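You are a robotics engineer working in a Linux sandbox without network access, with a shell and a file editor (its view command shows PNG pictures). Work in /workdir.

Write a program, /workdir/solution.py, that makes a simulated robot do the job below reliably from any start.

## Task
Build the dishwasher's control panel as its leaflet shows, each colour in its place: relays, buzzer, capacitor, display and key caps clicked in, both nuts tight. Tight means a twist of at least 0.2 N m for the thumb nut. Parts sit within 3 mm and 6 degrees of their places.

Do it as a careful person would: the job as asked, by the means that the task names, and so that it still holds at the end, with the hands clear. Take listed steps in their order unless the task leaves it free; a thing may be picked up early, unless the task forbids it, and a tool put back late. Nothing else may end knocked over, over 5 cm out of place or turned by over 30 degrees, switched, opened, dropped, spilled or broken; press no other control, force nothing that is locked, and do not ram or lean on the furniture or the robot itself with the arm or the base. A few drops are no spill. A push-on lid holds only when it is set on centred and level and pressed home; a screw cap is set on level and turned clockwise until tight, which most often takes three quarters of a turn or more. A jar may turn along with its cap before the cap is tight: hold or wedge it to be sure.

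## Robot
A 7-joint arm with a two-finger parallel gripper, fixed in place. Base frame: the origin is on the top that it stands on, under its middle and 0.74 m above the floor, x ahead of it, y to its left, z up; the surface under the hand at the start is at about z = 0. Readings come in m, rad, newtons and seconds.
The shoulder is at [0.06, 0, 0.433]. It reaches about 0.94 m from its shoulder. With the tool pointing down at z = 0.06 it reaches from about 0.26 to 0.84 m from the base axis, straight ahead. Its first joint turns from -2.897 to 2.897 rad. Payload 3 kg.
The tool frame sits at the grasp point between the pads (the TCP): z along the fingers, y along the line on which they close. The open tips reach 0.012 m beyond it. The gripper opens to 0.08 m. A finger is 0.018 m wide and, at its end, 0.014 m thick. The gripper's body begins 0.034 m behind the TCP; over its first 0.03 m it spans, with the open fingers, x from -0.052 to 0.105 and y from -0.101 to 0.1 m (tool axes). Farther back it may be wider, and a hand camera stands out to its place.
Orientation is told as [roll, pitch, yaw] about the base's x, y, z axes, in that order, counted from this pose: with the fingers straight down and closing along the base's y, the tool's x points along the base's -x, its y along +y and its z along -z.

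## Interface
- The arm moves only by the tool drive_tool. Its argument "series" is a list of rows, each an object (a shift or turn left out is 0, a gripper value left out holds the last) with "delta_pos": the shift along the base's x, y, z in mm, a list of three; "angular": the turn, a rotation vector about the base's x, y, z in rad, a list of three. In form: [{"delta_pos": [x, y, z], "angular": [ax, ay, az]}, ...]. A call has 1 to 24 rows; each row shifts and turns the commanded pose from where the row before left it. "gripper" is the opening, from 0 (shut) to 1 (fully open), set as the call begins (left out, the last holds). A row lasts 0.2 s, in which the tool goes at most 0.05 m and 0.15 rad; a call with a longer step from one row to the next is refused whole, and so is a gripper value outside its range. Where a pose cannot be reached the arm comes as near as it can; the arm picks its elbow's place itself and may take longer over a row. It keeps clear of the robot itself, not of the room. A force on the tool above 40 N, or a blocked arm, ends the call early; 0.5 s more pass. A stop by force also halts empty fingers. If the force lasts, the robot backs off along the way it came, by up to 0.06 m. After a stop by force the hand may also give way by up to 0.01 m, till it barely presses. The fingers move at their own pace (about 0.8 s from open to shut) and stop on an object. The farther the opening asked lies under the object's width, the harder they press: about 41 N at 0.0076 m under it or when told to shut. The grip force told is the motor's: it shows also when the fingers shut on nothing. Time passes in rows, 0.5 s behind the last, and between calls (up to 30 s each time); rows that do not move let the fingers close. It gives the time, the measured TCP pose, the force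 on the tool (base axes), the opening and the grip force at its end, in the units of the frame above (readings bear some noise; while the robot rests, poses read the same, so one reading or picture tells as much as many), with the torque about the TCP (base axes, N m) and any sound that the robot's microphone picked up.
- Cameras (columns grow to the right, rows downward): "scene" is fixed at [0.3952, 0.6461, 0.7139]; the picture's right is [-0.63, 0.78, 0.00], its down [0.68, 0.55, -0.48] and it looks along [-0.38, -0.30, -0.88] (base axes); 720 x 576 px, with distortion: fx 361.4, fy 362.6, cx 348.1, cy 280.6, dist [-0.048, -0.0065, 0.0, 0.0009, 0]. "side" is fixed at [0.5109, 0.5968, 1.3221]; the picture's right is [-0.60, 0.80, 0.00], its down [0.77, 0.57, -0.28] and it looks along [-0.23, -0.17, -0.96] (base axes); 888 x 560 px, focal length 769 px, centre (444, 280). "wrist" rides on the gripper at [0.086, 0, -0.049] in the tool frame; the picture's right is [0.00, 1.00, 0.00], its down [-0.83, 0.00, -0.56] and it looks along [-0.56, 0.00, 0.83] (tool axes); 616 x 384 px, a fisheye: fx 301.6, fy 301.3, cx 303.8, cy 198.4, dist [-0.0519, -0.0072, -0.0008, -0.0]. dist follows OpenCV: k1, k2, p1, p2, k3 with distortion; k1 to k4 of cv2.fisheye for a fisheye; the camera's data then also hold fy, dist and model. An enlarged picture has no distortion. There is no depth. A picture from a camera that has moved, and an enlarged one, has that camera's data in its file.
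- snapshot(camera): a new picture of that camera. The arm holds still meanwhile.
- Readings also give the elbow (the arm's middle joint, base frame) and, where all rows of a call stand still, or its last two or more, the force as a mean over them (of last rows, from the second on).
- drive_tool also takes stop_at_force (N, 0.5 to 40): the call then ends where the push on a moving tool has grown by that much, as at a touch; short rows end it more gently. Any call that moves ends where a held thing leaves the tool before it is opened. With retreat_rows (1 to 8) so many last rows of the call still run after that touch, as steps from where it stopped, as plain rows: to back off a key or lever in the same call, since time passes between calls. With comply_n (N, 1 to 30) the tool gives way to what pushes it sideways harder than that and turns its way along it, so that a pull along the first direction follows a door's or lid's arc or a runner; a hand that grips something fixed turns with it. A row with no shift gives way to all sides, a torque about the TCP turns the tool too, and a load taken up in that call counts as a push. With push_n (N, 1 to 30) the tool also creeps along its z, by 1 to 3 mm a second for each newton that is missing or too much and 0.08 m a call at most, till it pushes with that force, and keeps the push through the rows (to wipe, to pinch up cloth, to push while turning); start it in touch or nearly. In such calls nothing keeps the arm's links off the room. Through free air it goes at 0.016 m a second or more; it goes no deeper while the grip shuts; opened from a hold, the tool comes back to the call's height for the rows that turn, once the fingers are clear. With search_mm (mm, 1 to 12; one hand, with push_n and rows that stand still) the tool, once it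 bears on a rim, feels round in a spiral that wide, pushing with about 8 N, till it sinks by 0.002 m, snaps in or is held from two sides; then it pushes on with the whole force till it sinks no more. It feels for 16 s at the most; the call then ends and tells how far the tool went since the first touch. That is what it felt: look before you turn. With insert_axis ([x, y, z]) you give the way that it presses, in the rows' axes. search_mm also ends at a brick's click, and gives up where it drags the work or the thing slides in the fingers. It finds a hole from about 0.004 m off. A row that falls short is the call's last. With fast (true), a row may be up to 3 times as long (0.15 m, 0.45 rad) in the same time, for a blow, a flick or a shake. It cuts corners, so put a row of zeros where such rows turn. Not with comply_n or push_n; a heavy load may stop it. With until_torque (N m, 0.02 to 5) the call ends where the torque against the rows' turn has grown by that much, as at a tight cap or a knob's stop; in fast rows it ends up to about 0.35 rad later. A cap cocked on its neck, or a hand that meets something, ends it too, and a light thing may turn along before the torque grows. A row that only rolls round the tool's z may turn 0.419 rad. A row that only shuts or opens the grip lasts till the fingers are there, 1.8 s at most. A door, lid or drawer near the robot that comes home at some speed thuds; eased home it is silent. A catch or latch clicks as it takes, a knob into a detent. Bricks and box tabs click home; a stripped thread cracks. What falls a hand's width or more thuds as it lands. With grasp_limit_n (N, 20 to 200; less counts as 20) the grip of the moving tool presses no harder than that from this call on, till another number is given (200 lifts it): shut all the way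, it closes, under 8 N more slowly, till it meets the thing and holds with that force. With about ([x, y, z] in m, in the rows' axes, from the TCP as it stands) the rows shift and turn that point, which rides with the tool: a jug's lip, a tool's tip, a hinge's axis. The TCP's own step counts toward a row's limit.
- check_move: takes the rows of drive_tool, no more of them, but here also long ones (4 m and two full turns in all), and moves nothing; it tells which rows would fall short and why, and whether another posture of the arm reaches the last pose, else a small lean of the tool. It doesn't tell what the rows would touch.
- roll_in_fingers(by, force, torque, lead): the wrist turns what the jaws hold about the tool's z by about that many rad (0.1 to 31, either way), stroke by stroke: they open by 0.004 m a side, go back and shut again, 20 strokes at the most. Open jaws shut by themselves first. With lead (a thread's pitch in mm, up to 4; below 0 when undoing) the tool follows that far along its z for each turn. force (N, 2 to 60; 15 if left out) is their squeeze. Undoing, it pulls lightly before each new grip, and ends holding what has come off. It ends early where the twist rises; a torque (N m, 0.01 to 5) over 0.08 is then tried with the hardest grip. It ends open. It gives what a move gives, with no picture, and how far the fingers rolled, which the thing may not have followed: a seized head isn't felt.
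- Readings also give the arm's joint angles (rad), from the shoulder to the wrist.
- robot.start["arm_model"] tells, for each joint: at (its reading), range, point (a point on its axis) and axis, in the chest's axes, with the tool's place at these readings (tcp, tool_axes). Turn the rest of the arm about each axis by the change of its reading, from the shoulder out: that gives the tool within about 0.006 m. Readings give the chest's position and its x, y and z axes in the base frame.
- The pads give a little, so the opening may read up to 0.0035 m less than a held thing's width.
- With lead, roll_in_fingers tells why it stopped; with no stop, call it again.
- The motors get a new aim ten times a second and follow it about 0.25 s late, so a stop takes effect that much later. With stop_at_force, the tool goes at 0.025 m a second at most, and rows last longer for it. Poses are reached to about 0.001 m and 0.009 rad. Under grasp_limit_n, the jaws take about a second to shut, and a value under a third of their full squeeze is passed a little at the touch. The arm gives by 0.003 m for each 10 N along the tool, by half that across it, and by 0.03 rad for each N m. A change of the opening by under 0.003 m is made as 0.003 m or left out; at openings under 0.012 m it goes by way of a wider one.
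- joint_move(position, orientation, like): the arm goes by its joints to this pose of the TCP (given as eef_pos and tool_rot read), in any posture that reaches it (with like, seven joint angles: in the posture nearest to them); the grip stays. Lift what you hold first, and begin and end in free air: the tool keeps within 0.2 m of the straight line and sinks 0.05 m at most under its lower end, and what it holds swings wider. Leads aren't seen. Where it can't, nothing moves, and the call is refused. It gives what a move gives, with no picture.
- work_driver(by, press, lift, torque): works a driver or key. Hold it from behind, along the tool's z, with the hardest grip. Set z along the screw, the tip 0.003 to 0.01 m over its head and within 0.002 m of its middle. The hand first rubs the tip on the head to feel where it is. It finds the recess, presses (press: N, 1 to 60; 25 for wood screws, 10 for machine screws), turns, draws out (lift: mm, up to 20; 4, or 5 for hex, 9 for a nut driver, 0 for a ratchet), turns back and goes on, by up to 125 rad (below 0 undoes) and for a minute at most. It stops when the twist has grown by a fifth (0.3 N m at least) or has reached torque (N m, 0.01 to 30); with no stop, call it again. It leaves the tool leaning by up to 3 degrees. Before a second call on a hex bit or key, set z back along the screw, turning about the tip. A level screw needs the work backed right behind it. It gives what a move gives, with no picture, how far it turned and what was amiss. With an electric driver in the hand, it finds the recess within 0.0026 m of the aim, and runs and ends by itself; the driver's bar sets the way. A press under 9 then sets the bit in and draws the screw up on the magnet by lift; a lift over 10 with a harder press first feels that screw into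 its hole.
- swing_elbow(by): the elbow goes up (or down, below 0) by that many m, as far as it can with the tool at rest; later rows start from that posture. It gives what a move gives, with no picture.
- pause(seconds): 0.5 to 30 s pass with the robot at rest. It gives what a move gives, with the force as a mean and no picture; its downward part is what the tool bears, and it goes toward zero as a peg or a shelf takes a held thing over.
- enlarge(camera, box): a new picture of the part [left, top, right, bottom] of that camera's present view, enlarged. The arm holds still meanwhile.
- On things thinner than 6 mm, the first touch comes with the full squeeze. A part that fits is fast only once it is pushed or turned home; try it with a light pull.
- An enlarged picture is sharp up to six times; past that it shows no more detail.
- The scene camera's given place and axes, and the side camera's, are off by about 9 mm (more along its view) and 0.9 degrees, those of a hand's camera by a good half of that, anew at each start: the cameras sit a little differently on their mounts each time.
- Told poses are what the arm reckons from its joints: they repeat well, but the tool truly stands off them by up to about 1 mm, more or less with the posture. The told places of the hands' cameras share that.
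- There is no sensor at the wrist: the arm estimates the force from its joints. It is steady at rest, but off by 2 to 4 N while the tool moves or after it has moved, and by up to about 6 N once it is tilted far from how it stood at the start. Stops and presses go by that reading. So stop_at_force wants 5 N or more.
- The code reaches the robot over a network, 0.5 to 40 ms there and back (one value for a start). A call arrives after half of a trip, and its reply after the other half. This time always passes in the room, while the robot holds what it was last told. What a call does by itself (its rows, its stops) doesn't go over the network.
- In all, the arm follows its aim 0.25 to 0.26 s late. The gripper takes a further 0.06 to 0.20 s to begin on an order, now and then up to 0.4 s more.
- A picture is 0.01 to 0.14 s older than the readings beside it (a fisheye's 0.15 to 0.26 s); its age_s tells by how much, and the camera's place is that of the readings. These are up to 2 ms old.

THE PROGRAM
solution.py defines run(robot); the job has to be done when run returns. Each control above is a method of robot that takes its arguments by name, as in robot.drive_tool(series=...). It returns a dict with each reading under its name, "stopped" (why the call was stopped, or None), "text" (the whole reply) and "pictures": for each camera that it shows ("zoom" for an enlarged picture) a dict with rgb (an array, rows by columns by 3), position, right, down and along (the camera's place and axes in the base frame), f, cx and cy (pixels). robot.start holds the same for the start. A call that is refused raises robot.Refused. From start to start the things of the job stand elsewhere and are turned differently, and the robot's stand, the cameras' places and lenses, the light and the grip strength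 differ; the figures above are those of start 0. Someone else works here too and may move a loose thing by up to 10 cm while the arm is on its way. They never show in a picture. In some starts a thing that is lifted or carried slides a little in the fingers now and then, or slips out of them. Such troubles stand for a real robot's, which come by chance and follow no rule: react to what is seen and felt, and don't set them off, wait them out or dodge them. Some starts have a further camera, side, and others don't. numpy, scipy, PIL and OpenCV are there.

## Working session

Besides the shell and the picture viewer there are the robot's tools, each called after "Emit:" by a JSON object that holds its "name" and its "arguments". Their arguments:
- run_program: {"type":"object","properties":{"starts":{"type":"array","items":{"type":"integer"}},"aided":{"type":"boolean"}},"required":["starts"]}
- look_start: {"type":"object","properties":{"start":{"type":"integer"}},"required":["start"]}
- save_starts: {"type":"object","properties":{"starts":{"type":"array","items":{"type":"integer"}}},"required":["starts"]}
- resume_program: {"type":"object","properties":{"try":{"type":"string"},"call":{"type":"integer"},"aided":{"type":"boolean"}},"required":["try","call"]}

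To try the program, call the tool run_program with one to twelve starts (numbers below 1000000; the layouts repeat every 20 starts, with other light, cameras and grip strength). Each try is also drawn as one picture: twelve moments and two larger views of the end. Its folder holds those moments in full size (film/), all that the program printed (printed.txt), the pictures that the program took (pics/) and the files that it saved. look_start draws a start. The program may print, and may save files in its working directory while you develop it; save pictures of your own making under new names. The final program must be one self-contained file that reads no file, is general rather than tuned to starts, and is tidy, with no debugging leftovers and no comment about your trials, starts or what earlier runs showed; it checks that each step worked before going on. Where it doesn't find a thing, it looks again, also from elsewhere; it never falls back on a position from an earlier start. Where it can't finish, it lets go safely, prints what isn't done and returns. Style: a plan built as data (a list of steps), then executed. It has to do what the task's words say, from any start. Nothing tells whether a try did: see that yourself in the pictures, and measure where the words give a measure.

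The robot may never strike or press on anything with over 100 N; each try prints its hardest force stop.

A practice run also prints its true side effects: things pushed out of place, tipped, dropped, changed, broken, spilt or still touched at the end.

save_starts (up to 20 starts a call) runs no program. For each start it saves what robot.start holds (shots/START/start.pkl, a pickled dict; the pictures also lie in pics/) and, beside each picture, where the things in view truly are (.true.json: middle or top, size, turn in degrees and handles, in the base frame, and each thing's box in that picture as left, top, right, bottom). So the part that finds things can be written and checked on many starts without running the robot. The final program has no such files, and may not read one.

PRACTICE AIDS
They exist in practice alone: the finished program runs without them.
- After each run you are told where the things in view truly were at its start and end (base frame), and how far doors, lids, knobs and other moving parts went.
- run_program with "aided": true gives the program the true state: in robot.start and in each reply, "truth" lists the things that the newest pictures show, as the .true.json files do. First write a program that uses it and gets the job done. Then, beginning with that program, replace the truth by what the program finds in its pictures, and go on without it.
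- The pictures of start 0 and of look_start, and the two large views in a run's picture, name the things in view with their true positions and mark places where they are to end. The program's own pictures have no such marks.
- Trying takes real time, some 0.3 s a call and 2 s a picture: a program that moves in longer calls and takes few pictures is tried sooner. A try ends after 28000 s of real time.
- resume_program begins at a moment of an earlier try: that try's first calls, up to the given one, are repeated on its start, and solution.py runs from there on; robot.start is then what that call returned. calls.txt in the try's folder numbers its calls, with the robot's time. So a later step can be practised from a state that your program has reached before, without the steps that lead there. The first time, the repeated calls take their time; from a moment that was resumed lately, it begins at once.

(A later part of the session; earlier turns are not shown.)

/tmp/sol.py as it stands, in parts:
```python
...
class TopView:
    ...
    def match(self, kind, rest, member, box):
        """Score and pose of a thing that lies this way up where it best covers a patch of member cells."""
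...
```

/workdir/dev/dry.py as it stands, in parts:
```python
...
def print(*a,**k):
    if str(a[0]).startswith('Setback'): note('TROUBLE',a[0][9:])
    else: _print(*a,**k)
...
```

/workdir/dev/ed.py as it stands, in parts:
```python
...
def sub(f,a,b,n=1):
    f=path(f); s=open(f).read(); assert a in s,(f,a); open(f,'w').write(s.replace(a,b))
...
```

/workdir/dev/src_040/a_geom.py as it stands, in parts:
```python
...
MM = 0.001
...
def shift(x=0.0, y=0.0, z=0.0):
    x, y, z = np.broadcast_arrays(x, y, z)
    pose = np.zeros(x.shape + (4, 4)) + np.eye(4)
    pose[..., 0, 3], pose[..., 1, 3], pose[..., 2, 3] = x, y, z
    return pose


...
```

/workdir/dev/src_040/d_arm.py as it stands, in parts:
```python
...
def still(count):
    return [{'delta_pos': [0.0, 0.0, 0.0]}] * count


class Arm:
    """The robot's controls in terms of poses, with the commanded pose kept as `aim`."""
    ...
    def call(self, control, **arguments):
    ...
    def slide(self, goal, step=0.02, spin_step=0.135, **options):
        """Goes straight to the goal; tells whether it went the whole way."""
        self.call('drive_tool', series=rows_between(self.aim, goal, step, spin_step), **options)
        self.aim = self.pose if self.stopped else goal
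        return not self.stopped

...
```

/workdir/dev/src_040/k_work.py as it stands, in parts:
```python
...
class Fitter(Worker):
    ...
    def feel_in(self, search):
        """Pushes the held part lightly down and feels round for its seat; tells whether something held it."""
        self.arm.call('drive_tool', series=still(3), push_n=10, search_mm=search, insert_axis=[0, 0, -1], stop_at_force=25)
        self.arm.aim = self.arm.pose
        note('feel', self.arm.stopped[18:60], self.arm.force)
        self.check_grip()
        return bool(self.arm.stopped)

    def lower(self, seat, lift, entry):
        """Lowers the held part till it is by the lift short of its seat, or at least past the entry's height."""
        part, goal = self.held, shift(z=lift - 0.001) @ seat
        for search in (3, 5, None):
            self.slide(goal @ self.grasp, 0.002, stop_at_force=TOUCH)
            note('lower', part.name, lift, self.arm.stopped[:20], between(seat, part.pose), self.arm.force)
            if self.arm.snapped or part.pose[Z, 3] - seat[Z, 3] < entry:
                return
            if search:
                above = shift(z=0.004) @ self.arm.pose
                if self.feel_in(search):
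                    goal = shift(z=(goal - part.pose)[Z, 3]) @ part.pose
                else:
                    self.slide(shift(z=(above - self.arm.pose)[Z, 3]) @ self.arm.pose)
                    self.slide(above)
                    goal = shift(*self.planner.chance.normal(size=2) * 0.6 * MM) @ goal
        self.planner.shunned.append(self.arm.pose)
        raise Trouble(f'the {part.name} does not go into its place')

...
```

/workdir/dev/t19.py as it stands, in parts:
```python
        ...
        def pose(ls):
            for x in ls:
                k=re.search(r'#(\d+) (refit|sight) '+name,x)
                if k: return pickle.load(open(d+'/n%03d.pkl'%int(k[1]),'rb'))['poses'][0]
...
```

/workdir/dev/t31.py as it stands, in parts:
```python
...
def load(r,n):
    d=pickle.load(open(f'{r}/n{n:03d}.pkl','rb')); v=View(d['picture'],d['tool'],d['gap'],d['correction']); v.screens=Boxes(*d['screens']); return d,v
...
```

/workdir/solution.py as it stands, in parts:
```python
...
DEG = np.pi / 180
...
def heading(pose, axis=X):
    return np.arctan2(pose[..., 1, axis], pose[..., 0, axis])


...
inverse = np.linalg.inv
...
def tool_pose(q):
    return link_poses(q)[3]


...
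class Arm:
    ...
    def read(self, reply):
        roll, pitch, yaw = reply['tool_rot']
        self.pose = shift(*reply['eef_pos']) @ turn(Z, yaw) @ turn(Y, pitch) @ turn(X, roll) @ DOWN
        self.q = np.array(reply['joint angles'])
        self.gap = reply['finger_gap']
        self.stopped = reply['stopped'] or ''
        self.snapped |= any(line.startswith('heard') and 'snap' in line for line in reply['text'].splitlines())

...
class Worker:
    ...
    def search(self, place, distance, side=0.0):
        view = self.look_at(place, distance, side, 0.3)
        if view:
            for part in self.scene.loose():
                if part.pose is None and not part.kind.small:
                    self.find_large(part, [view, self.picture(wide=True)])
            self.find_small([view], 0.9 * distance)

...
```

```bash
cd /workdir; cat src/i_plan.py
```

```text
# ---------------------------------------------------------------- planning grips

LEAST_GAP = 1.2 * MM
JAW_PLAY = 5 * MM
TILTS = np.array([0, 10, -10, 20, -20, -28, 30, 40, 45, 50, 55]) * DEG
PAD = grid(np.arange(-8, 9, 2), np.arange(-7, 12, 2), 0)[:, [X, Z, Y]]


@dataclass
class Stance:
    """A tool pose at the work, the pose from which the tool goes straight there, and the posture at that."""
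    cost: float
    tool: np.ndarray
    hover: np.ndarray
    q: np.ndarray


@dataclass
class Transfer:
    """A grip of some width, as the tool's pose in the part's axes, with where it is taken and let go."""
    grasp: np.ndarray
    width: float
    pick: Stance
    place: Stance

    @property
    def goal(self):
        return self.place.tool @ inverse(self.grasp)


@dataclass
class Rake:
    """A stroke along the table with the fingers opened so far, which begins behind a part or on top of it."""
    start: Stance
    opening: float
    stroke: np.ndarray
    on_top: bool


def levelled(pose):
    """The pose with its axes renamed so that z is the one that points most upward."""
    up = np.argmax(abs(pose[Z, :3]))
    x, z = pose[:3, (up + 1) % 3], pose[:3, up] * np.sign(pose[Z, up])
    renamed = pose.copy()
    renamed[:3, :3] = np.array([x, np.cross(z, x), z]).T
    return renamed


def settled(kind, pose):
    """The pose in which a part comes to rest that is let go on the table at this pose."""
    flat = levelled(pose)
    return kind.grounded(shift(*pose[:3, 3]) @ turn(Z, heading(flat)) @ inverse(flat) @ pose)


def grasps(part, askew):
    """Tool poses at which the pads hold the part, with their widths and costs.

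    askew allows a rough grip; in a socket, where the part cannot turn, only one from corner to corner.
    """
    kind, grip = part.kind, part.kind.grip.at(part.pose)
    base = levelled(grip.poses[0])
    standing = kind.round and upright(part.pose)
    points = carry(inverse(base) @ part.pose, kind.held_points)
    top = carry(inverse(base), grip.corners()[0])[:, Z].max()
    tools, widths, costs = [], [], []
    for yaw in np.arange(0, 360, 30 if standing else 90 if not askew else 45 if part.aloft() else 22.5):
        length, width, _ = np.ptp(carry(turn(Z, -yaw * DEG), points), axis=0)
        if width > 0.06:
            continue
        along = np.arange(-5, 6) * max(length / 14, 2.5 * MM)
        along, height, tilt = (v.ravel() for v in np.meshgrid(along, top + np.arange(-8, 13, 1.5) * MM, TILTS))
        tool = base @ turn(Z, yaw * DEG) @ shift(along, 0, height) @ turn(Y, tilt) @ DOWN
        pads = carry(inverse(grip.poses[0]) @ tool, PAD)
        touch = (abs(pads) < grip.halves[0]).all(-1)
        area = touch.sum(1)
        aside = norm((pads * touch[..., None]).sum(1)[:, :2]) / np.maximum(area, 1)
        good = (area >= (8 if kind.round else 18)) & (aside < (1 * MM if kind.round else 0.3 * length))
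        tools.append(tool[good])
        widths.append(np.full(good.sum(), width))
        costs.append((1.2 * abs(tilt) + 1.5 * (1 - area / max(area.max(), 1)) + 3 * aside / length + abs(along) * 10
                      + (0 if standing else 1.5 * bool(yaw % 90)))[good])
    return np.concatenate(tools), np.concatenate(widths), np.concatenate(costs)


def squared(kind, grasp, gap):
    """The grasp after the part has turned flat against the pads, which stand so far apart."""
    axis = np.argmin(abs(np.ptp(kind.held_points, axis=0) - gap - 0.001) - 0.004 * abs(grasp[:3, Y]))
    spin = Rotation.align_vectors([np.copysign(np.eye(3)[axis], grasp[:3, Y])], [grasp[:3, Y]])[0]
    return nudge([0, 0, 0, *spin.as_rotvec()]) @ grasp


def crowding(gaps):
    return np.where(gaps > LEAST_GAP, 1.5 * np.maximum(1 - gaps / 0.007, 0) ** 2, np.inf)


class Planner:
    """Finds grips and postures that suit both ends of a move."""

    def __init__(self, scene, arm):
        self.scene, self.arm = scene, arm
        self.barred, self.shunned = [], []
        self.postures = {}
        self.daring = 0.0
        self.chance = np.random.default_rng(0)

    def body(self, opening):
        """The hand, taken as slimmer than its boxes when nothing else has worked."""
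        return hand(opening).grown(-self.daring)

    def is_barred(self, tool):
        return any(norm(way) < 0.015 and norm(spin) < 0.15 for way, spin in (between(tool, bad) for bad in self.barred))

    def stance(self, tool, body, obstacles, ways):
        """The first of the ways by which the body gets to this pose, as a stance, or None."""
        key = (*np.rint(tool[:3, 3] / 0.015), *np.rint(tool[:3, :2] * 20).ravel())
        for rank, way in enumerate(ways):
            hover = shift(*way) @ tool
            if (self.postures.get((rank, *key), True) and not self.is_barred(tool) and not self.is_barred(hover)
                    and body.clearance(blend(hover, tool, np.arange(6) / 6), obstacles, 0.003).min() > LEAST_GAP):
                found = self.postures[(rank, *key)] = best_posture([hover, tool], obstacles, self.arm.q)
                if found:
                    return Stance(found[0] + 0.1 * rank, tool, hover, found[1][0])
        return None

    def best_stance(self, tools, costs, body, obstacles, ways, limit=np.inf):
        """The cheapest stance at one of the tool poses; ways gives the ways for a pose."""
        costs = np.where(within_reach(tools), costs + crowding(body.clearance(tools, obstacles, 0.007)), np.inf)
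        for bad in self.shunned:
            costs += 2 * (norm(tools[:, :3, 3] - bad[:3, 3]) < 0.02) * (tools[:, :3, X] @ bad[:3, X] > 0.7)
        best = None
        for k in np.argsort(costs)[:40]:
            if not costs[k] + 0.6 < limit:
                break
            found = self.stance(tools[k], body, obstacles, ways(tools[k]))
            if found and found.cost + costs[k] < limit:
                found.cost = limit = found.cost + costs[k]
                best = found
        return best

    @staticmethod
    def ways_in(tool):
        back, out = -tool[:3, Z], outward(tool[:3, 3])
        return [0.035 * UP, 0.035 * back, 0.025 * (UP + out), 0.018 * UP, 0.02 * back, 0.012 * UP + 0.025 * out]

    def transfer(self, part, goals, goal_costs, ways=None, askew=False, without=()):
        """The cheapest way to take the part to one of the goals in one grip, or None."""
        self.postures = {}
        obstacles = self.scene.obstacles(part, *without) + TABLE
        around = obstacles if part.kind.small else obstacles + part.boxes()
        tools, widths, costs = grasps(part, askew)
        crowded = np.where(within_reach(tools), 0, np.inf)
        for width in np.unique(widths):
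            crowded[widths == width] += crowding(self.body(width + JAW_PLAY).clearance(tools[widths == width], around, 0.007))
        best, limit, tried = None, np.inf, 0
        lift_outs = np.outer((0.035, 0.024) if part.kind.small else (0.05,), UP)
        for k in np.argsort(costs + crowded):
            if not costs[k] + crowded[k] + 1.5 < limit or tried > (12 if best else 150):
                break
            body, grasp = self.body(widths[k] + JAW_PLAY), inverse(part.pose) @ tools[k]
            places = goals @ grasp
            able = places[:, Z, Z] < -0.45
            able[able] = body.clearance(places[able], obstacles, 0.002) > LEAST_GAP
            if not able.any():
                continue
            known = len(self.postures)
            pick = self.stance(tools[k], body, around, lift_outs if part.aloft() else self.ways_in(tools[k]))
            if pick:
                spent = costs[k] + crowded[k] + pick.cost
                place = self.best_stance(places[able], goal_costs[able], body, obstacles, ways or self.ways_in, limit - spent)
                if place:
                    best, limit = Transfer(grasp, widths[k], pick, place), spent + place.cost
            tried += bool(best) or len(self.postures) > known
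        return best

    def to_seat(self, part, lifts, rises, without=()):
        """A transfer that ends over the part's seat, by one of the lifts short of it."""
        if part.pose[Z, Z] < 0.9:
            return None
        spins = turn(Z, np.arange(part.kind.spins) * 2 * np.pi / part.kind.spins)
        seat = self.side_step(part) @ self.scene.panel @ part.seat
        goals = np.concatenate([seat @ shift(z=lift) @ spins for lift in lifts])
        costs = np.repeat(0.5 * np.arange(len(lifts)), len(spins))
        return self.transfer(part, goals, costs, lambda tool: np.outer(rises, UP), without=without)

    def side_step(self, part):
        """The least shift from over its seat at which a large part passes the edge of the robot's stand."""
        if part.kind.small:
            return np.eye(4)
        steps = shift(*(grid(np.arange(-8, 9, 4), np.arange(-8, 9, 4), 0) @ self.scene.panel[:3, :3].T).T)
        gaps = part.kind.shape.boxes.clearance(steps @ self.scene.panel @ shift(z=0.072), STAND, 0.005)
        return steps[np.argmax(gaps - 0.1 * norm(steps[:, :3, 3]))]

    def turning(self, part, centre):
        """The stance that begins the longest free clockwise stroke about an upright, and the stroke's angle."""
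        body, obstacles = self.body(2 * part.kind.shape.boxes.halves[0, X] + 0.008), self.scene.obstacles(part)
        tools = shift(*centre) @ turn(Z, -np.arange(72) * 10 * DEG) @ DOWN
        free = body.clearance(tools, obstacles, 0.005) > 2 * MM
        for count in (16, 12, 9, 7, 5, 3):
            stances = []
            for k in range(0, 36, 1 + count // 6):
                hover = shift(z=0.025) @ tools[k]
                if free[k:k + count + 1].all() and not self.is_barred(tools[k]):
                    found = best_posture([hover, *tools[[k, k + count // 2, k + count]]], obstacles, self.arm.q)
                    if found:
                        stances.append(Stance(found[0], tools[k], hover, found[1][0]))
            if stances:
                return min(stances, key=lambda stance: stance.cost), count * 10 * DEG
        raise Trouble(f'there is no room to turn the {part.name}')

    def table_goals(self, part, lies, lie_costs):
        """Poses and costs for the part on the open spots, turned as in one of the lies, at any heading."""
        goals, costs = [], []
        for rank, spot in enumerate(self.scene.open_spots(part)):
            for lie, cost in zip(lies, lie_costs):
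                poses = turn(Z, np.arange(12) * np.pi / 6) @ shift(*-lie[:3, 3]) @ lie
                goals += list(part.kind.grounded(shift(*spot) @ poses))
                costs += [0.15 * rank + cost] * len(poses)
        return np.reshape(goals, (-1, 4, 4)), np.array(costs)

    def unloading(self, part, grasp, width, lie):
        """A stance at which the held part can be put down, turned as in the lie."""
        self.postures = {}
        goals, costs = self.table_goals(part, [lie], [0.0])
        obstacles = self.scene.obstacles(part) + TABLE
        return self.best_stance(goals @ grasp, costs, self.body(width + JAW_PLAY), obstacles, self.ways_in)

    def to_stand(self, part, without=()):
        """A transfer that stands the part up, or lays it down if it stands on its head."""
        pose = settled(part.kind, part.pose)
        level = levelled(pose)
        sizes = np.ptp(carry(inverse(level) @ pose, part.kind.points), axis=0)
        lies, costs = [], []
        for axis, sign in itertools.product((X, Y), (1, -1)):
            rolled = lambda angle: level @ turn(axis, sign * angle * DEG) @ inverse(level) @ pose
            top = rolled(90)[Z, Z]
            if top > 0.7 or top < -0.7 and part.ends_alike() or pose[Z, Z] < -0.7:
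                shortfalls = np.array((7, 20, 32) if sizes[Z] > 0.9 * sizes[1 - axis] else (2, 7, 13))
                lies += list(rolled(90 - shortfalls))
                costs += list(shortfalls / shortfalls[-1])
        return self.transfer(part, *self.table_goals(part, lies, costs), without=without)

    def aside(self, part, without=()):
        """A transfer that only moves the part to where there is room."""
        goals = self.table_goals(part, [settled(part.kind, part.pose)], [0.0])
        return self.transfer(part, *goals, askew=part.kind.small, without=without)

    def rakes(self, part):
        """Ways to draw the part along the table with a fingertip behind it or on top of it, the best first."""
        base, small = levelled(part.kind.grip.at(part.pose).poses[0]), part.kind.small
        room, obstacles = self.scene.room(), self.scene.obstacles() + TABLE
        yaw, slant, length, quarter, tilt, roll, depth, aside = self.chance.uniform(
            (0, -0.35, 0.025, 0, TILTS.min(), -0.55, 0.005, -0.006), (4, 0.35, 0.11, 4, TILTS.max(), 0.55, 0.01, 0.006),
            (40000 if self.daring else 4000, 8)).T
        on_top = (np.arange(len(yaw)) % 3 > 0) & small
        roll[::2] = 0
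        faces = base @ turn(Z, (yaw if small else np.floor(yaw)) * np.pi / 2)
        strokes = (faces @ turn(Z, slant))[:, :3, X] * length[:, None]
        eases = self.scene.ease(base[:3, 3] + np.vstack([np.zeros(3), strokes]), STAND + self.scene.stand_up())
        rolling = norm(np.cross(strokes, part.pose[:3, Z])) / length * (part.kind.round and not upright(part.pose))
        costs = (abs(tilt) + 2 * abs(roll) + abs(slant) + 15 * length - 40 * (eases[1:] - eases[0]) + (1 + 3 * on_top) * rolling
                 + np.where(on_top, 100 * abs(aside) - 1.5, 0.5 * (quarter % 2 > 1) - 150 * depth))
        leans = turn(Z, np.where(on_top, quarter, np.floor(quarter)) * np.pi / 2) @ turn(Y, tilt) @ turn(X, roll) @ DOWN
        local = carry(inverse(faces), carry(part.pose, part.kind.held_points[::3 if part.kind.round else 1]))
        narrow, found = 0 if small else 15, []
        for half, sides in ((narrow, (-narrow - 14, narrow + 14)), (40, (40, 54)), (40, (-54, -40))):
            tips = carry(leans, np.vstack([grid((-9, 9), sides, z) for z in (12, 2)]))
            behind = np.c_[local[..., X].min(1) - tips[..., X].max(1) - 4 * MM, -tips[..., Y].mean(1),
                           local[..., Z].max(1) - tips[..., Z].min(1) - depth]
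            lowest = np.exp(-tips[..., Z:] / (0.5 * MM))
            above = np.c_[aside, 0 * aside, local[..., Z].max(1) + 3 * MM] - (tips * lowest).sum(1) / lowest.sum(1)
            tools = faces @ shift(*np.where(on_top[:, None], above, behind).T) @ leans
            able, body = np.nonzero(within_reach(tools))[0], self.body(2 * half * MM)
            for share in np.linspace(0, 1, 6):
                moves = shift(*share * strokes[able].T)
                sunk = shift(z=-4 * MM * on_top[able] * bool(share)) @ moves @ tools[able]
                able = able[(body.clearance(sunk, room if share else obstacles, 0.002) > LEAST_GAP)
                            & (part.boxes().clearance(moves, room, 0.002) > -0.001)]
            found += [(costs[k] + half / 40, k, tools[k], 2 * half * MM) for k in able if eases[k + 1] > eases[0]]
        self.postures = {}
        for _, k, tool, opening in sorted(found, key=lambda rake: rake[0])[:150]:
            start = self.stance(tool, self.body(opening), obstacles, self.ways_in(tool))
            if start and follow(start.q, shift(*strokes[k]) @ tool) is not None:
                yield Rake(start, opening, strokes[k], on_top[k])
```

```bash
cd /workdir; cat > dev/t47.py <<'E'
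import sys,re,glob,pickle,numpy as np
exec(open('/workdir/solution.py').read())
np.set_printoptions(precision=1,suppress=True,linewidth=200)
for r in sys.argv[1:]:
    panel,_=pickle.load(open(r+'/scene.pkl','rb'))
    L=[l for l in open(r+'/log.txt') if '  grasp' not in l and 'REFUSED' not in l and ' STOP ' not in l and ' drift ' not in l]
    for i,l in enumerate(L):
        m=re.match(r'c\d+ #(\d+) in hand (.*? cap) [\d.]+ \[([^\]]*)\]mm',l)
        if not m or i+1>=len(L) or ' lower ' not in L[i+1] or ' feel ' not in L[i+2]: continue
        d=pickle.load(open(f'{r}/n{int(m.group(1)):03d}.pkl','rb')); g=inverse(panel)@d['tool']
        j=i+1; s=''
        while ' lower ' in L[j] or ' feel ' in L[j]:
            if ' lower ' in L[j]:
                v=np.array(re.search(r'\[([^\]]*)\]mm',L[j]).group(1).split(),float); s+=' (%.1f %.1f %.1f)'%(*(v[:2]@panel[:2,:2]),v[2])
            else: s+=' F' if 'it sank' in L[j] else ' B' if 'blocked' in L[j] else ' f'
            j+=1
        print(r[5:8],r[14:],m.group(1),m.group(2)[:3],'yaw%4.0f tilt%4.0f'%(heading(g)/DEG,np.arcsin(g[2,0])/DEG),s,'FAIL' if 'TROUBLE' in L[j] else '')
E
export OMP_NUM_THREADS=1 OPENBLAS_NUM_THREADS=1; python3 dev/t47.py runs/040_start*; python3 dev/t47.py runs/039_start123 runs/039_start102
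```

```text
040 102 36 red yaw  -0 tilt  -0  (-0.3 0.3 16.1) F (-0.7 0.1 6.7) 
040 102 47 whi yaw   0 tilt  -0  (0.0 0.4 15.9) F (-0.5 -0.2 7.1) 
040 123 37 whi yaw  90 tilt  -0  (0.3 0.0 16.0) F (-0.4 0.1 6.9) 
040 134 47 yel yaw  90 tilt  -0  (-0.3 0.6 16.4) F (1.1 0.4 7.0) 
040 134 56 yel yaw  90 tilt  -0  (-0.1 -0.3 17.0) F (1.1 -0.3 6.6) 
040 134 65 yel yaw  90 tilt  -0  (-0.1 -0.1 17.2) F (1.0 0.3 7.0) 
040 134 78 pur yaw  90 tilt   0  (0.0 0.3 17.5) f (1.1 0.8 6.0) 
040 134 89 pur yaw  90 tilt   0  (0.1 0.4 16.3) F (0.2 -0.9 6.7) 
040 134 101 gre yaw  90 tilt -10  (0.2 -0.1 16.0) F (0.6 -1.5 7.2) 
040 134 110 gre yaw  90 tilt  -0  (-0.2 -0.1 16.7) F (1.2 0.2 7.2) 
040 137 93 gre yaw   0 tilt   0  (0.3 -0.1 16.2) F (-1.4 0.3 6.8) 
040 138 39 red yaw  90 tilt  -0  (0.6 0.1 16.6) F (-0.5 0.2 6.9) 
040 138 48 whi yaw  90 tilt  -0  (0.1 -0.0 15.8) F (-0.2 0.1 6.6) 
040 138 61 yel yaw-180 tilt  10  (0.2 -0.1 16.1) f (0.1 -0.3 7.3) 
040 138 72 pur yaw-180 tilt  -0  (-0.2 0.1 16.4) f (-0.5 0.2 16.5) f (-0.3 0.6 16.5) FAIL
040 138 75 pur yaw   0 tilt  -0  (-0.1 -0.1 16.2) f (-0.6 -0.7 16.1) f (-0.4 -0.5 16.2) FAIL
040 138 78 pur yaw 180 tilt  -0  (0.0 0.1 16.3) f (0.1 0.5 16.6) f (0.6 0.3 15.9) FAIL
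040 138 81 pur yaw  -0 tilt  -0  (0.1 0.1 16.3) f (0.6 0.2 16.2) f (0.1 -0.2 16.2) FAIL
040 138 84 pur yaw 180 tilt   0  (0.0 0.4 16.2) B (0.8 -1.2 7.0) 
039 123 39 whi yaw  90 tilt  -0  (-0.3 0.6 16.4) F (1.6 0.4 6.8) 
039 123 63 whi yaw  90 tilt   0  (0.4 0.2 16.3) F (1.6 0.5 6.9) 
039 123 82 pur yaw   0 tilt   0  (-0.1 -0.1 15.9) f (0.2 -0.2 15.9) f (-0.3 0.4 16.2) FAIL
039 123 85 pur yaw-180 tilt   0  (-0.4 -0.0 15.9) f (-0.8 -0.8 16.0) f (-1.1 -0.8 16.2) FAIL
039 123 88 pur yaw   0 tilt  -0  (-0.2 -0.2 16.0) f (0.9 0.4 15.8) f (1.1 0.9 15.5) FAIL
039 123 91 pur yaw-180 tilt   0  (-0.1 0.1 16.3) f (0.6 0.6 15.9) f (0.5 0.5 16.1) FAIL
039 123 99 pur yaw-180 tilt   0  (0.1 0.0 16.0) f (0.1 0.5 16.1) f (0.4 0.5 16.0) FAIL
039 123 102 pur yaw   0 tilt   0  (0.1 0.3 16.3) f (0.1 0.3 16.3) f (0.6 -0.2 16.0) FAIL
039 123 105 pur yaw   0 tilt   0  (0.1 0.2 17.3) f (-0.6 0.2 17.1) f (-1.1 0.5 16.9) FAIL
039 123 108 pur yaw 180 tilt   0  (-0.5 -0.1 16.4) f (-0.5 -0.1 16.1) f (0.1 0.1 16.1) FAIL
039 123 111 pur yaw 180 tilt  -0  (-0.1 -0.2 15.6) f (0.0 -0.3 15.7) f (0.1 -0.6 15.4) FAIL
039 123 124 gre yaw 180 tilt   0  (0.1 0.0 16.3) F (1.4 0.3 6.8) 
039 102 37 red yaw  90 tilt -10  (-0.1 0.1 16.0) F (-1.8 -1.4 6.6) 
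039 102 48 whi yaw-180 tilt  -0  (0.2 0.1 17.7) F (-0.9 0.8 7.2) 
039 102 58 yel yaw  -0 tilt  -0  (-0.1 0.0 16.3) f (-0.4 0.2 16.4) f (1.8 -2.4 16.3) FAIL
039 102 70 pur yaw   0 tilt   0  (0.4 0.2 16.4) f (0.2 0.5 16.4) f (-0.1 1.2 16.5) FAIL
039 102 87 pur yaw 180 tilt   0  (0.1 0.2 16.7) f (-0.2 -0.9 17.0) f (-0.1 -0.6 16.9) FAIL
039 102 90 pur yaw   0 tilt   0  (-0.5 -0.1 17.2) f (-0.8 0.0 16.8) f (-1.2 -0.3 6.5) 
039 102 99 pur yaw  -0 tilt  -0  (0.1 -0.3 16.6) f (-0.8 -0.1 16.1) f (-0.4 -0.8 16.1) FAIL
039 102 112 gre yaw   0 tilt   0  (0.2 -0.1 17.2) f (0.0 1.0 17.1) f (-0.1 0.2 16.8) FAIL
039 102 115 gre yaw 180 tilt  -0  (0.3 0.5 17.3) f (0.2 0.4 16.9) f (-0.1 0.5 9.6) 
```

```bash
cd /workdir; sed -n 1360,1400p runs/040_start138/calls.txt; grep -c REFUSED runs/040_start138/log.txt; wc -l runs/040_start138/calls.txt; tail -1 runs/040_start138/log.txt; grep "^(136[5-9]\|^(137[0-3]" runs/040_start138/moves.txt | cut -c1-250; ls dev/x*.py | tail -5; cat dev/build.py
```

```text
1360 1986.8 s joint_move
1361 1987.8 s joint_move
1362 1988.7 s joint_move
1363 1989.8 s joint_move
1364 1989.8 s check_move
1365 1990.8 s pause
1366 1990.8 s enlarge
1367 1991.9 s drive_tool
1368 1995.0 s drive_tool
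1369 2005.1 s drive_tool
1370 2006.0 s drive_tool
1371 2006.7 s drive_tool
1372 2008.2 s drive_tool
1373 2016.9 s drive_tool
1374 2017.8 s drive_tool
1375 2018.5 s drive_tool
1376 2020.0 s drive_tool
1377 2021.3 s drive_tool
1378 2022.5 s joint_move
1379 2023.3 s joint_move
1380 2024.3 s joint_move
1381 2025.3 s joint_move
1382 2026.2 s joint_move
1383 2027.3 s joint_move
1384 2028.1 s joint_move
1385 2029.0 s joint_move
1386 2030.0 s joint_move
1387 2031.0 s joint_move
1388 2032.0 s joint_move
1389 2032.9 s joint_move
1390 2033.9 s joint_move
1391 2034.7 s joint_move
1392 2035.5 s joint_move
1393 2036.3 s joint_move
1394 2037.1 s joint_move
1395 2037.1 s check_move
1396 2038.1 s pause
1397 2038.1 s enlarge
1398 2043.3 s drive_tool
1399 2044.2 s drive_tool
1400 2046.1 s drive_tool
4
1791 runs/040_start138/calls.txt
c1791  PRINT The control panel is built. 2560s
(1367, 'drive_tool', [-1.031, 0.41, -0.052, 2.761, 2.503, 0.035, -1.227], [-1.031, 0.41, -0.052, 2.761, 2.503, 0.035, -1.227], 0, 0.0151)
(1368, 'drive_tool', [-1.031, 0.41, -0.052, 2.761, 2.503, 0.035, -1.227], [-0.967, 0.49, -0.113, 2.73, 2.531, 0.093, -1.243], 0, 0.0151)
(1369, 'drive_tool', [-0.967, 0.49, -0.113, 2.73, 2.531, 0.093, -1.243], [-0.935, 0.536, -0.141, 2.716, 2.539, 0.126, -1.244], 0, 0.0151)
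(1370, 'drive_tool', [-0.935, 0.536, -0.141, 2.716, 2.539, 0.126, -1.244], [-0.962, 0.473, -0.115, 2.744, 2.506, 0.087, -1.218], 0, 0.0151)
(1371, 'drive_tool', [-0.962, 0.473, -0.115, 2.744, 2.506, 0.087, -1.218], [-0.962, 0.475, -0.112, 2.74, 2.508, 0.086, -1.215], 0, 0.0151)
(1372, 'drive_tool', [-0.962, 0.475, -0.112, 2.74, 2.508, 0.086, -1.215], [-0.946, 0.492, -0.124, 2.735, 2.513, 0.099, -1.216], 0, 0.0151)
(1373, 'drive_tool', [-0.946, 0.492, -0.124, 2.735, 2.513, 0.099, -1.216], [-0.902, 0.538, -0.161, 2.716, 2.539, 0.131, -1.229], 0, 0.0151)
dev/x2.py
dev/x20.py
dev/x21.py
dev/x22.py
dev/x3.py
import sys,glob
src=''.join(open(f).read() for f in sorted(glob.glob('/workdir/src/[a-z]_*.py')))
if len(sys.argv)>1: src+='\n\n'+''.join(open(f).read() for f in sys.argv[1:])
open('/workdir/solution.py','w').write(src)
compile(src,'solution.py','exec'); print(src.count('\n'),'lines')
```

```bash
cd /workdir; cat > dev/x30.py <<'E'
import pickle
def note(*a,**k): pass
def run(robot):
    np.set_printoptions(precision=2,suppress=True)
    panel,_=pickle.load(open('/workdir/runs/040_start138/scene.pkl','rb'))
    arm=Arm(robot); p0=arm.pose.copy(); R=panel[:3,:3]
    rel=lambda: (arm.pose-p0)[:3,3]@R*1000
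    def tr():
        r=arm.call('snapshot',camera='wrist')
        T={t['name']:t for t in r['truth']}
        print({k:(v['centre'],v['yaw'],v.get('tilt')) for k,v in T.items() if 'purple' in k or 'yellow key' in k or 'fascia' in k})
    tr()
    r=arm.call('drive_tool', series=still(3), push_n=10, search_mm=3, insert_axis=[0, 0, -1], stop_at_force=25); arm.aim=arm.pose
    print(' | '.join(l for l in r['text'].split('\n') if not l.startswith(('truth','joint','chest','elbow')))[:900]); print(rel())
    tr()
    for y in (0,-1.2,1.2,-2.4,2.4):
        out=[]
        for x in (-2.4,-1.2,0,1.2,2.4):
            arm.slide(shift(z=0.004+(p0-arm.aim)[2,3])@arm.aim)
            over=shift(*R@[x*MM,y*MM,0.004])@p0
            arm.slide(over); arm.slide(shift(z=-0.008)@over,0.002,stop_at_force=8)
            out.append(str(rel()))
        print(x,y,*out)
    arm.slide(shift(z=0.004+(p0-arm.aim)[2,3])@arm.aim); tr()
E
python3 dev/build.py dev/x30.py
```

```text
2145 lines
```

Emit:
{"name": "resume_program", "arguments": {"try": "040_start138", "call": 1368, "aided": true}}

```text
start 138: the program ran to its end; ended at 2075 s after 80 calls; force stops 1, the hardest at 52 N; side effects: purple keycap is still touched; picture: runs/042_start138/film.png
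truly, at the start (base frame, m): circuit board middle [0.247, 0.072, 0.012], turned -29.0 degrees; panel fascia middle [-0.098, -0.3, 0.021], turned -118.0 degrees; black relay middle [0.301, -0.261, 0.011], turned -177.0 degrees; blue relay middle [0.501, -0.036, 0.011], turned -123.0 degrees; orange relay middle [0.272, -0.216, 0.011], turned 49.0 degrees; display module middle [0.51, 0.027, 0.012], turned -52.0 degrees; round buzzer middle [0.438, 0.132, 0.008], turned -150.0 degrees; brown capacitor middle [0.45, -0.142, 0.007], turned -124.0 degrees; red key cap middle [0.039, -0.533, 0.008], turned 92.0 degrees; white key cap middle [0.034, -0.411, 0.008], turned -163.0 degrees; yellow key cap middle [0.15, -0.334, 0.008], turned -139.0 degrees; purple key cap middle [0.189, -0.388, 0.008], turned 90.0 degrees; green key cap middle [0.004, -0.456, 0.008], turned -50.0 degrees; thumb nut middle [0.195, -0.577, 0.008], turned 38.0 degrees; thumb nut middle [0.21, -0.311, 0.008], turned -145.0 degrees; panel leaflet middle [0.404, -0.404, 0.133], turned -135.0 degrees
truly, at the end (base frame, m): circuit board middle [0.171, -0.172, 0.03], turned -135.0 degrees; panel fascia middle [0.171, -0.172, 0.045], turned -135.0 degrees; black relay middle [0.253, -0.121, 0.031], turned 45.0 degrees; blue relay middle [0.232, -0.142, 0.031], turned 46.0 degrees; orange relay middle [0.21, -0.163, 0.031], turned 45.0 degrees; display module middle [0.206, -0.105, 0.033], turned -135.0 degrees; red key cap middle [0.171, -0.14, 0.047], turned 45.0 degrees; white key cap middle [0.149, -0.162, 0.047], turned -135.0 degrees; yellow key cap middle [0.125, -0.179, 0.057], turned -135.0 degrees; purple key cap middle [0.107, -0.207, 0.068], turned -135.0 degrees; green key cap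 middle [0.004, -0.456, 0.008], turned -50.0 degrees; thumb nut middle [0.101, -0.268, 0.057], turned -100.0 degrees; thumb nut middle [0.252, -0.086, 0.058], turned 84.0 degrees; panel leaflet middle [0.406, -0.406, 0.133], turned -136.0 degrees
{'panel fascia': ([0.171, -0.172, 0.045], -135.0, 0), 'yellow key cap': ([0.125, -0.179, 0.057], -135.0, 113), 'purple key cap': ([0.107, -0.204, 0.064], -135.0, 180)}
time_s: 2001.2 | eef_pos: [0.1049, -0.2043, 0.0673] | tool_rot: [0.0, 0.0, -2.363] | ft_force: [-0.3, 0.6, -1.0] | mean force: [0.24, 0.58, 0.89] | wrist_torque: [-0.2, -0.11, 0.02] | finger_gap: 0.0151 | grasp_force: 33.9 | out of reach, approached as far as the arm can: row 3 (row 3: the arm would meet the robot's body; short by 0.0 m and 0.0 rad) | the tool went since the first touch: [-0.0013, 0.0004, -0.0101] | stops so far: 1, the hardest at 52 N
[  0.57  -1.27 -10.2 ]
{'panel fascia': ([0.171, -0.172, 0.045], -135.0, 0), 'yellow key cap': ([0.125, -0.179, 0.057], -135.0, 113), 'purple key cap': ([0.106, -0.203, 0.054], -135.0, 180)}
2.4 0 [-2.47  0.92  0.3 ] [-1.2  -0.49  0.2 ] [ 0.07 -0.64 -3.9 ] [ 1.06 -0.21  0.  ] [ 2.12  0.28 -0.1 ]
2.4 -1.2 [-1.7  -1.27 -0.1 ] [-1.49 -1.06 -0.3 ] [-0.57 -1.41 -0.2 ] [ 1.48 -0.92 -0.1 ] [ 2.83 -1.41 -0.3 ]
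2.4 1.2 [-2.83  0.85 -0.1 ] [-1.06  1.2  -0.1 ] [-0.21  1.63 -0.5 ] [ 1.13  0.57 -0.3 ] [ 3.04  1.06 -0.5 ]
2.4 -2.4 [-3.11 -1.56 -0.5 ] [-1.13 -2.69 -0.5 ] [-0.14 -2.4  -0.4 ] [ 1.63 -2.9  -0.6 ] [ 1.84 -1.98 -0.6 ]
2.4 2.4 [-1.91  2.19 -0.6 ] [-1.56  2.4  -0.8 ] [ 0.28  2.55 -0.7 ] [ 1.41  2.26 -0.9 ] [ 2.19  2.19 -0.6 ]
{'panel fascia': ([0.171, -0.172, 0.045], -135.0, 0), 'yellow key cap': ([0.125, -0.179, 0.057], -135.0, 113), 'purple key cap': ([0.107, -0.207, 0.068], -135.0, 180)}
```

```bash
cd /workdir; cp dev/solution_041.py solution.py; export OMP_NUM_THREADS=1 OPENBLAS_NUM_THREADS=1; cat > dev/t48.py <<'E'
import sys,re,glob,pickle,numpy as np
exec(open('/workdir/dev/solution_041.py').read())
for r in sys.argv[1:]:
    M={}
    for l in open(r+'/moves.txt'):
        t=eval(l.replace('np.float64','')); M[t[0]]=t
    L=[l for l in open(r+'/log.txt') if ' STOP ' not in l]
    for i,l in enumerate(L):
        m=re.match(r'c(\d+) +feel (.*)\[',l)
        if m and 'it sank' not in l:
            t=M[int(m.group(1))]; a,b=tool_pose(np.array(t[2])),tool_pose(np.array(t[3]))
            p=re.search(r'lower (.*?) [\d.e-]+ .*\[([^\]]*)\]mm',L[i-1])
            print(r[5:8],r[14:],m.group(1),p.group(1),'z0',p.group(2).split()[2],'moved',np.round((b-a)[:3,3]*1000,1),m.group(2)[:30])
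E
python3 dev/t48.py runs/040_start* runs/039_start*
```

```text
040 134 1445 purple key cap z0 17.5 moved [ -0.2  -2.8 -12.5]  
040 138 1163 yellow key cap z0 16.1 moved [  0.3   0.4 -11.5]  
040 138 1369 purple key cap z0 16.4 moved [ -1.7   1.1 -11. ]  
040 138 1373 purple key cap z0 16.5 moved [ -0.5  -1.4 -10.5]  
040 138 1428 purple key cap z0 16.2 moved [ 0.1  0.4 -8.6]  
040 138 1432 purple key cap z0 16.1 moved [-0.5  0.3 -8.8]  
040 138 1482 purple key cap z0 16.3 moved [ -1.4  -0.8 -17.1]  
040 138 1486 purple key cap z0 16.6 moved [ -1.3  -0.4 -10.9]  
040 138 1538 purple key cap z0 16.3 moved [  0.8  -0.1 -12.7]  
040 138 1542 purple key cap z0 16.2 moved [ -0.7   1.7 -10.6]  
040 138 1592 purple key cap z0 16.2 moved [ -1.6   0.7 -13.6] the arm was blocked (arm near 
039 102 1096 yellow key cap z0 16.3 moved [4.  2.1 0.2]  
039 102 1100 yellow key cap z0 16.4 moved [-2.7 -2.7  0.2] the force on the tool changed 
039 102 1353 purple key cap z0 16.4 moved [-0.3  2.2 -9.3]  
039 102 1357 purple key cap z0 16.4 moved [ 0.2  3.5 -8.3]  
039 102 1671 purple key cap z0 16.7 moved [ 0.1 -0.7 -7. ]  
039 102 1675 purple key cap z0 17. moved [ 2.1  0.2 -7.6]  
039 102 1749 purple key cap z0 17.2 moved [  0.2   1.9 -12. ]  
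039 102 1753 purple key cap z0 16.8 moved [  0.9   1.9 -11.8]  
039 102 1898 purple key cap z0 16.6 moved [ 4.7  1.7 -0.2]  
039 102 1902 purple key cap z0 16.1 moved [ 0.7  0.7 -9.9]  
039 102 2164 green key cap z0 17.2 moved [ 0.5  2.3 -9.2]  
039 102 2168 green key cap z0 17.1 moved [-2.1  1.5 -8.4]  
039 102 2235 green key cap z0 17.3 moved [ 1.5  1.3 -9.2]  
039 102 2239 green key cap z0 16.9 moved [ 0.7  1.3 -6.6]  
039 121 122 blue relay z0 4.8 moved [ 0.5  0.9 -5.2] the force on the tool changed 
039 121 1165 white key cap z0 15.8 moved [-0.9 -0.7 -9.8]  
039 121 1490 purple key cap z0 15.6 moved [ 0.3  0.4 -8.6]  
039 121 1494 purple key cap z0 15.8 moved [  1.1  -1.  -10.6]  
039 123 1366 purple key cap z0 15.9 moved [ -1.1  -1.1 -11.3]  
039 123 1370 purple key cap z0 15.9 moved [ 0.   0.1 -8.2]  
039 123 1423 purple key cap z0 15.9 moved [-0.9 -0.9 -9.5]  
039 123 1427 purple key cap z0 16. moved [-2.4 -1.6 -9.9]  
039 123 1489 purple key cap z0 16. moved [ -1.8  -0.5 -11.7]  
039 123 1493 purple key cap z0 15.8 moved [ -0.3   1.2 -10.5]  
039 123 1551 purple key cap z0 16.3 moved [ -0.7  -0.3 -14.8]  
039 123 1555 purple key cap z0 15.9 moved [ -1.7   0.3 -10.4]  
039 123 1703 purple key cap z0 16. moved [ -0.7  -0.2 -13.3]  
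039 123 1707 purple key cap z0 16.1 moved [ -2.3  -0.2 -11.6]  
039 123 1759 purple key cap z0 16.3 moved [ -1.5  -0.1 -11.5]  
039 123 1763 purple key cap z0 16.3 moved [ -1.8   0.1 -10.7]  
039 123 1831 purple key cap z0 17.3 moved [ -2.6  -1.1 -13.2]  
039 123 1835 purple key cap z0 17.1 moved [ -1.5  -1.3 -14.1]  
039 123 1892 purple key cap z0 16.4 moved [ -1.2  -1.6 -14.1]  
039 123 1896 purple key cap z0 16.1 moved [ -1.2  -1.  -10.8]  
039 123 1955 purple key cap z0 15.6 moved [ -1.9  -1.6 -15.5]  
039 123 1959 purple key cap z0 15.7 moved [ -0.2  -1.3 -12.5]  
039 145 1224 purple key cap z0 17.3 moved [ 0.9 -2.3 -8.5]  
039 145 1228 purple key cap z0 16.8 moved [-0.2 -2.9 -9.1]  
039 145 1371 green key cap z0 16.9 moved [-0.4 -0.6 -8.4]  
039 145 1375 green key cap z0 17.2 moved [-1.6 -1.  -8. ]  
039 145 1437 green key cap z0 16.1 moved [-0.7  0.6 -8.1]  
039 149 455 left nut z0 13.8 moved [ 1.  -0.6 -5.8]  
039 149 1258 purple key cap z0 16.2 moved [ 1.3 -1.2 -9.4]  
039 149 1262 purple key cap z0 16.2 moved [ -0.6  -2.9 -11.2]  
039 149 1333 purple key cap z0 16.7 moved [ -0.1  -1.4 -10. ]  
039 149 1452 purple key cap z0 16.6 moved [ -0.3  -1.9 -10.2]  
039 149 1456 purple key cap z0 16.8 moved [-0.4 -3.3 -7.3]  
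```

```bash
cd /workdir; export OMP_NUM_THREADS=1 OPENBLAS_NUM_THREADS=1; PYTHONPATH=dev python3 - <<'E'
from ed import *
sub('k_work','''        """Pushes the held part lightly down and feels round for its seat; tells whether something held it."""
''','''        """Pushes the held part lightly down and feels round for its seat; tells whether it went in."""
        rim = self.arm.pose[Z, 3]
''')
sub('k_work','''        return bool(self.arm.stopped)

    def lower(''','''        return 'it sank' in self.arm.stopped or self.arm.pose[Z, 3] < rim - 0.003

    def lower(''')
sub('k_work','''goal = shift(z=(goal - part.pose)[Z, 3]) @ part.pose''','''goal = shift(z=min((goal - part.pose)[Z, 3], 0)) @ part.pose''')
sub('k_work','''note('feel', self.arm.stopped[18:60], self.arm.force)''','''note('feel', self.arm.stopped[18:60], (self.arm.pose[Z, 3] - rim) * 1000, self.arm.snapped, self.arm.force)''')
E
grep -n "def feel_in" -A32 src/k_work.py
echo "--- snaps heard by the end of lower, after a feel:"; grep -h -B2 " down .*True" runs/03[5-9]_start*/log.txt runs/040_start*/log.txt | grep -A2 " feel " | sed -E 's/ +/ /g' | cut -c1-130 | head -30
echo "--- depth reached in 'it sank' searches"; sed -e "s/'it sank' not in l/'it sank' in l/" dev/t48.py > /tmp/t48b.py; python3 /tmp/t48b.py runs/040_start* runs/039_start* | awk '{$1=$1};1' | cut -c1-70 | head -70
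```

```text
242:    def feel_in(self, search):
243-        """Pushes the held part lightly down and feels round for its seat; tells whether it went in."""
244-        rim = self.arm.pose[Z, 3]
245-        self.arm.call('drive_tool', series=still(3), push_n=10, search_mm=search, insert_axis=[0, 0, -1], stop_at_force=25)
246-        self.arm.aim = self.arm.pose
247-        note('feel', self.arm.stopped[18:60], (self.arm.pose[Z, 3] - rim) * 1000, self.arm.snapped, self.arm.force)
248-        self.check_grip()
249-        return 'it sank' in self.arm.stopped or self.arm.pose[Z, 3] < rim - 0.003
250-
251-    def lower(self, seat, lift, entry):
252-        """Lowers the held part till it is by the lift short of its seat, or at least past the entry's height."""
253-        part, goal = self.held, shift(z=lift - 0.001) @ seat
254-        for search in (3, 5, None):
255-            self.slide(goal @ self.grasp, 0.002, stop_at_force=TOUCH)
256-            note('lower', part.name, lift, self.arm.stopped[:20], between(seat, part.pose), self.arm.force)
257-            if self.arm.snapped or part.pose[Z, 3] - seat[Z, 3] < entry:
258-                return
259-            if search:
260-                above = shift(z=0.004) @ self.arm.pose
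261-                if self.feel_in(search):
262-                    goal = shift(z=min((goal - part.pose)[Z, 3], 0)) @ part.pose
263-                else:
264-                    self.slide(shift(z=(above - self.arm.pose)[Z, 3]) @ self.arm.pose)
265-                    self.slide(above)
266-                    goal = shift(*self.planner.chance.normal(size=2) * 0.6 * MM) @ goal
267-        self.planner.shunned.append(self.arm.pose)
268-        raise Trouble(f'the {part.name} does not go into its place')
269-
270-    def inspect(self, part, play):
271-        """The pose at which a picture shows a part near its seat, or None."""
272-        view = self.screens(self.picture(), part)
273-        pose, match = fit(part.kind.shape, [view], part.pose, play, 0.005, self.scene.panel)
274-        note('seated', part.name, match, between(self.scene.panel @ part.seat, pose), view=view, shapes=[(part.kind.shape, pose)])
--- snaps heard by the end of lower, after a feel:
c87 feel it sank and bears again, or is held from t [1. 0.4 0.2]
c87 down [0.2 0.2 0.5]mm [ 0.1 -0.1 0.2]deg True
--
--
c119 feel it sank and bears again, or is held from t [ 0.6 0.5 -1.1]
c119 down [-0.3 0.4 0.7]mm [-0. -0. -0.1]deg True
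--
--
c142 feel it sank and bears again, or is held from t [ 0. 1.3 -0.4]
c142 down [0. 0.5 1. ]mm [-0.1 -0. -0.2]deg True
--
c166 feel it sank and bears again, or is held from t [1.2 1.3 0.5]
c167 lower buzzer 0.003 [-0.4 -1.3 1.7]mm [-0.5 -0.5 0. ]deg [ 1.3 1.7 -2. ]
c167 down [-0.4 -1.3 1.7]mm [-0.5 -0.5 0. ]deg True
--
c77 feel it sank and bears again, or is held from t [0.1 0.8 3.4]
c78 lower black relay 0.003 [ 0.5 -1.1 1.6]mm [ 0. -0.2 -0.3]deg [ 0.7 1.7 -0.3]
c78 down [ 0.5 -1.1 1.6]mm [ 0. -0.2 -0.3]deg True
--
c101 feel it sank and bears again, or is held from t [0.2 1.2 1.2]
c101 down [0.2 0.1 0.1]mm [-0.1 -0.1 -0. ]deg True
--
--
c126 feel it sank and bears again, or is held from t [-0.2 1.8 3.2]
c126 down [ 0.2 -0.3 -0.1]mm [-0.1 0. 0.1]deg True
--
c233 feel it sank and bears again, or is held from t [0. 1.6 0. ]
c234 lower display 0 [ 0.7 -1.8 -0.7]mm [-0.2 0.1 -0.1]deg [0.3 1. 1.3]
c234 down [ 0.7 -1.8 -0.7]mm [-0.2 0.1 -0.1]deg True
--
--- depth reached in 'it sank' searches
040 102 221 buzzer z0 4.4 moved [ 0.1 -0.8 -3.5] it sank and bears aga
040 102 426 left nut z0 14.9 moved [-0.8 1.2 -5.3] it sank and bears a
040 102 721 red key cap z0 16.1 moved [ 0.5 0.7 -11.7] it sank and bea
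040 102 899 white key cap z0 15.9 moved [ 0. 1.2 -11.4] it sank and be
040 123 170 orange relay z0 4.9 moved [ 1.5 0.2 -4.8] it sank and bear
040 123 767 white key cap z0 16. moved [ 0.4 -0.1 -14. ] it sank and b
040 128 430 left nut z0 13.3 moved [ 1. -1.4 -5.1] it sank and bears a
040 134 561 right nut z0 14.6 moved [ 0.2 -2.5 -5.5] it sank and bears
040 134 917 yellow key cap z0 16.4 moved [ -0.9 -1.7 -10.2] it sank an
040 134 1083 yellow key cap z0 17. moved [ -2.4 -1.2 -13.4] it sank an
040 134 1218 yellow key cap z0 17.2 moved [ -1. -2.2 -10.8] it sank an
040 134 1598 purple key cap z0 16.3 moved [ -1.7 0.5 -10.4] it sank an
040 134 1806 green key cap z0 16. moved [ -2. 1.1 -10.6] it sank and b
040 134 1941 green key cap z0 16.7 moved [ -0.2 -1.5 -11.7] it sank an
040 137 1534 green key cap z0 16.2 moved [ 1.3 0.2 -11.2] it sank and 
040 138 780 red key cap z0 16.6 moved [ 1.2 -0.5 -11.4] it sank and be
040 138 952 white key cap z0 15.8 moved [ 0.2 0.2 -10.2] it sank and b
039 102 732 red key cap z0 16. moved [ -1.6 1.3 -12.2] it sank and bea
039 102 907 white key cap z0 17.7 moved [ 0.7 0.5 -12.6] it sank and b
039 107 438 left nut z0 13. moved [ 0.8 0.7 -5.8] it sank and bears ag
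039 107 660 right nut z0 13.1 moved [ 5.1 2. -5. ] it sank and bears a
039 107 1396 purple key cap z0 16.8 moved [ -0.9 1.3 -12.2] it sank an
039 121 490 left nut z0 13.5 moved [ 2.7 -0.5 -5. ] it sank and bears 
039 121 651 right nut z0 12.8 moved [-0.7 2.9 -5.8] it sank and bears 
039 121 806 red key cap z0 17. moved [ -1.4 -2.4 -11.5] it sank and be
039 121 924 red key cap z0 16.8 moved [ -0. -2.5 -11.1] it sank and be
039 121 1037 white key cap z0 16.5 moved [ -1.6 -0.8 -11.5] it sank an
039 121 1169 white key cap z0 17.8 moved [ -1.4 -1.2 -11.2] it sank an
039 121 1242 yellow key cap z0 15.9 moved [-0.2 -1.8 -3.5] it sank and
039 121 1422 yellow key cap z0 17.2 moved [-0.2 -1. -9.6] it sank and 
039 121 1648 green key cap z0 16.1 moved [ 0.3 -2.2 -11.5] it sank and
039 121 1747 green key cap z0 15.8 moved [ 0.1 -1.9 -9.6] it sank and 
039 123 84 black relay z0 5.9 moved [ 1. -2.1 -4.6] it sank and bears 
039 123 806 white key cap z0 16.4 moved [ -2.4 -1.8 -12.6] it sank and
039 123 1065 white key cap z0 16.3 moved [ -1. -0.9 -10.9] it sank and
039 123 2181 green key cap z0 16.3 moved [ -0.2 -1.5 -12.3] it sank an
039 140 788 white key cap z0 16.4 moved [ 0.1 -1.8 -11.7] it sank and 
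039 140 1034 purple key cap z0 16.6 moved [ 1.7 -2.4 -12. ] it sank an
039 145 49 circuit board z0 45.4 moved [ -2.1 -1.4 -45.2] it sank and 
039 145 361 display z0 4. moved [-1.8 -0.6 -5. ] it sank and bears aga
039 145 492 left nut z0 14.9 moved [-3.6 -1.1 -5.2] it sank and bears 
039 145 775 red key cap z0 16.5 moved [ -1.1 1. -11.8] it sank and bea
039 145 956 white key cap z0 16.4 moved [ -2. -2.7 -11.8] it sank and 
039 146 140 blue relay z0 5.4 moved [ 0.8 -3.5 -3.8] it sank and bears
039 146 178 orange relay z0 4.9 moved [ 0.8 -1.4 -5.2] it sank and bea
039 146 216 buzzer z0 4. moved [ 2.7 -2.7 -4. ] it sank and bears agai
039 146 511 right nut z0 14.2 moved [ 1.5 1.4 -5.7] it sank and bears 
039 146 1416 green key cap z0 16.4 moved [ -0.4 1.3 -11.4] it sank and
039 149 731 red key cap z0 16.5 moved [ 0.4 -1.2 -11.8] it sank and be
039 149 1003 white key cap z0 16.2 moved [ 1.1 -1.3 -11.5] it sank and
039 149 1337 purple key cap z0 16.6 moved [ -1.5 -1.8 -14.2] it sank a
039 150 426 left nut z0 14.7 moved [-2.2 -0.1 -5.6] it sank and bears 
039 150 1078 purple key cap z0 16.8 moved [ 0.7 -0.3 -11.7] it sank an
039 155 592 right nut z0 13.1 moved [-0.1 -1. -2.9] it sank and bears 
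039 155 1115 purple key cap z0 17. moved [ -0.7 0.2 -10.5] it sank and
039 155 1321 green key cap z0 16.8 moved [ -2. 0.5 -10.8] it sank and 
039 159 417 display z0 4.3 moved [-1. -0.7 -4.9] it sank and bears aga
039 159 612 right nut z0 15.3 moved [-2.7 -2. -5.4] it sank and bears 
039 159 841 red key cap z0 16.5 moved [ 1. 1.1 -12.1] it sank and bear
039 159 1072 white key cap z0 16.5 moved [ 1.8 1.2 -0.1] it sank and b
039 159 1074 white key cap z0 16.3 moved [ -1.3 1.6 -11.2] it sank and
039 159 1180 white key cap z0 17.3 moved [ -0.6 3.1 -12.2] it sank and
039 159 1329 white key cap z0 16. moved [ 1.8 -0. -12.7] it sank and b
039 159 1578 yellow key cap z0 17. moved [ 0.7 1.1 -12.2] it sank and 
039 159 1683 yellow key cap z0 18. moved [ -0.3 3. -15. ] it sank and 
039 159 2194 green key cap z0 17. moved [ 0.8 2.6 -11.6] it sank and b
```

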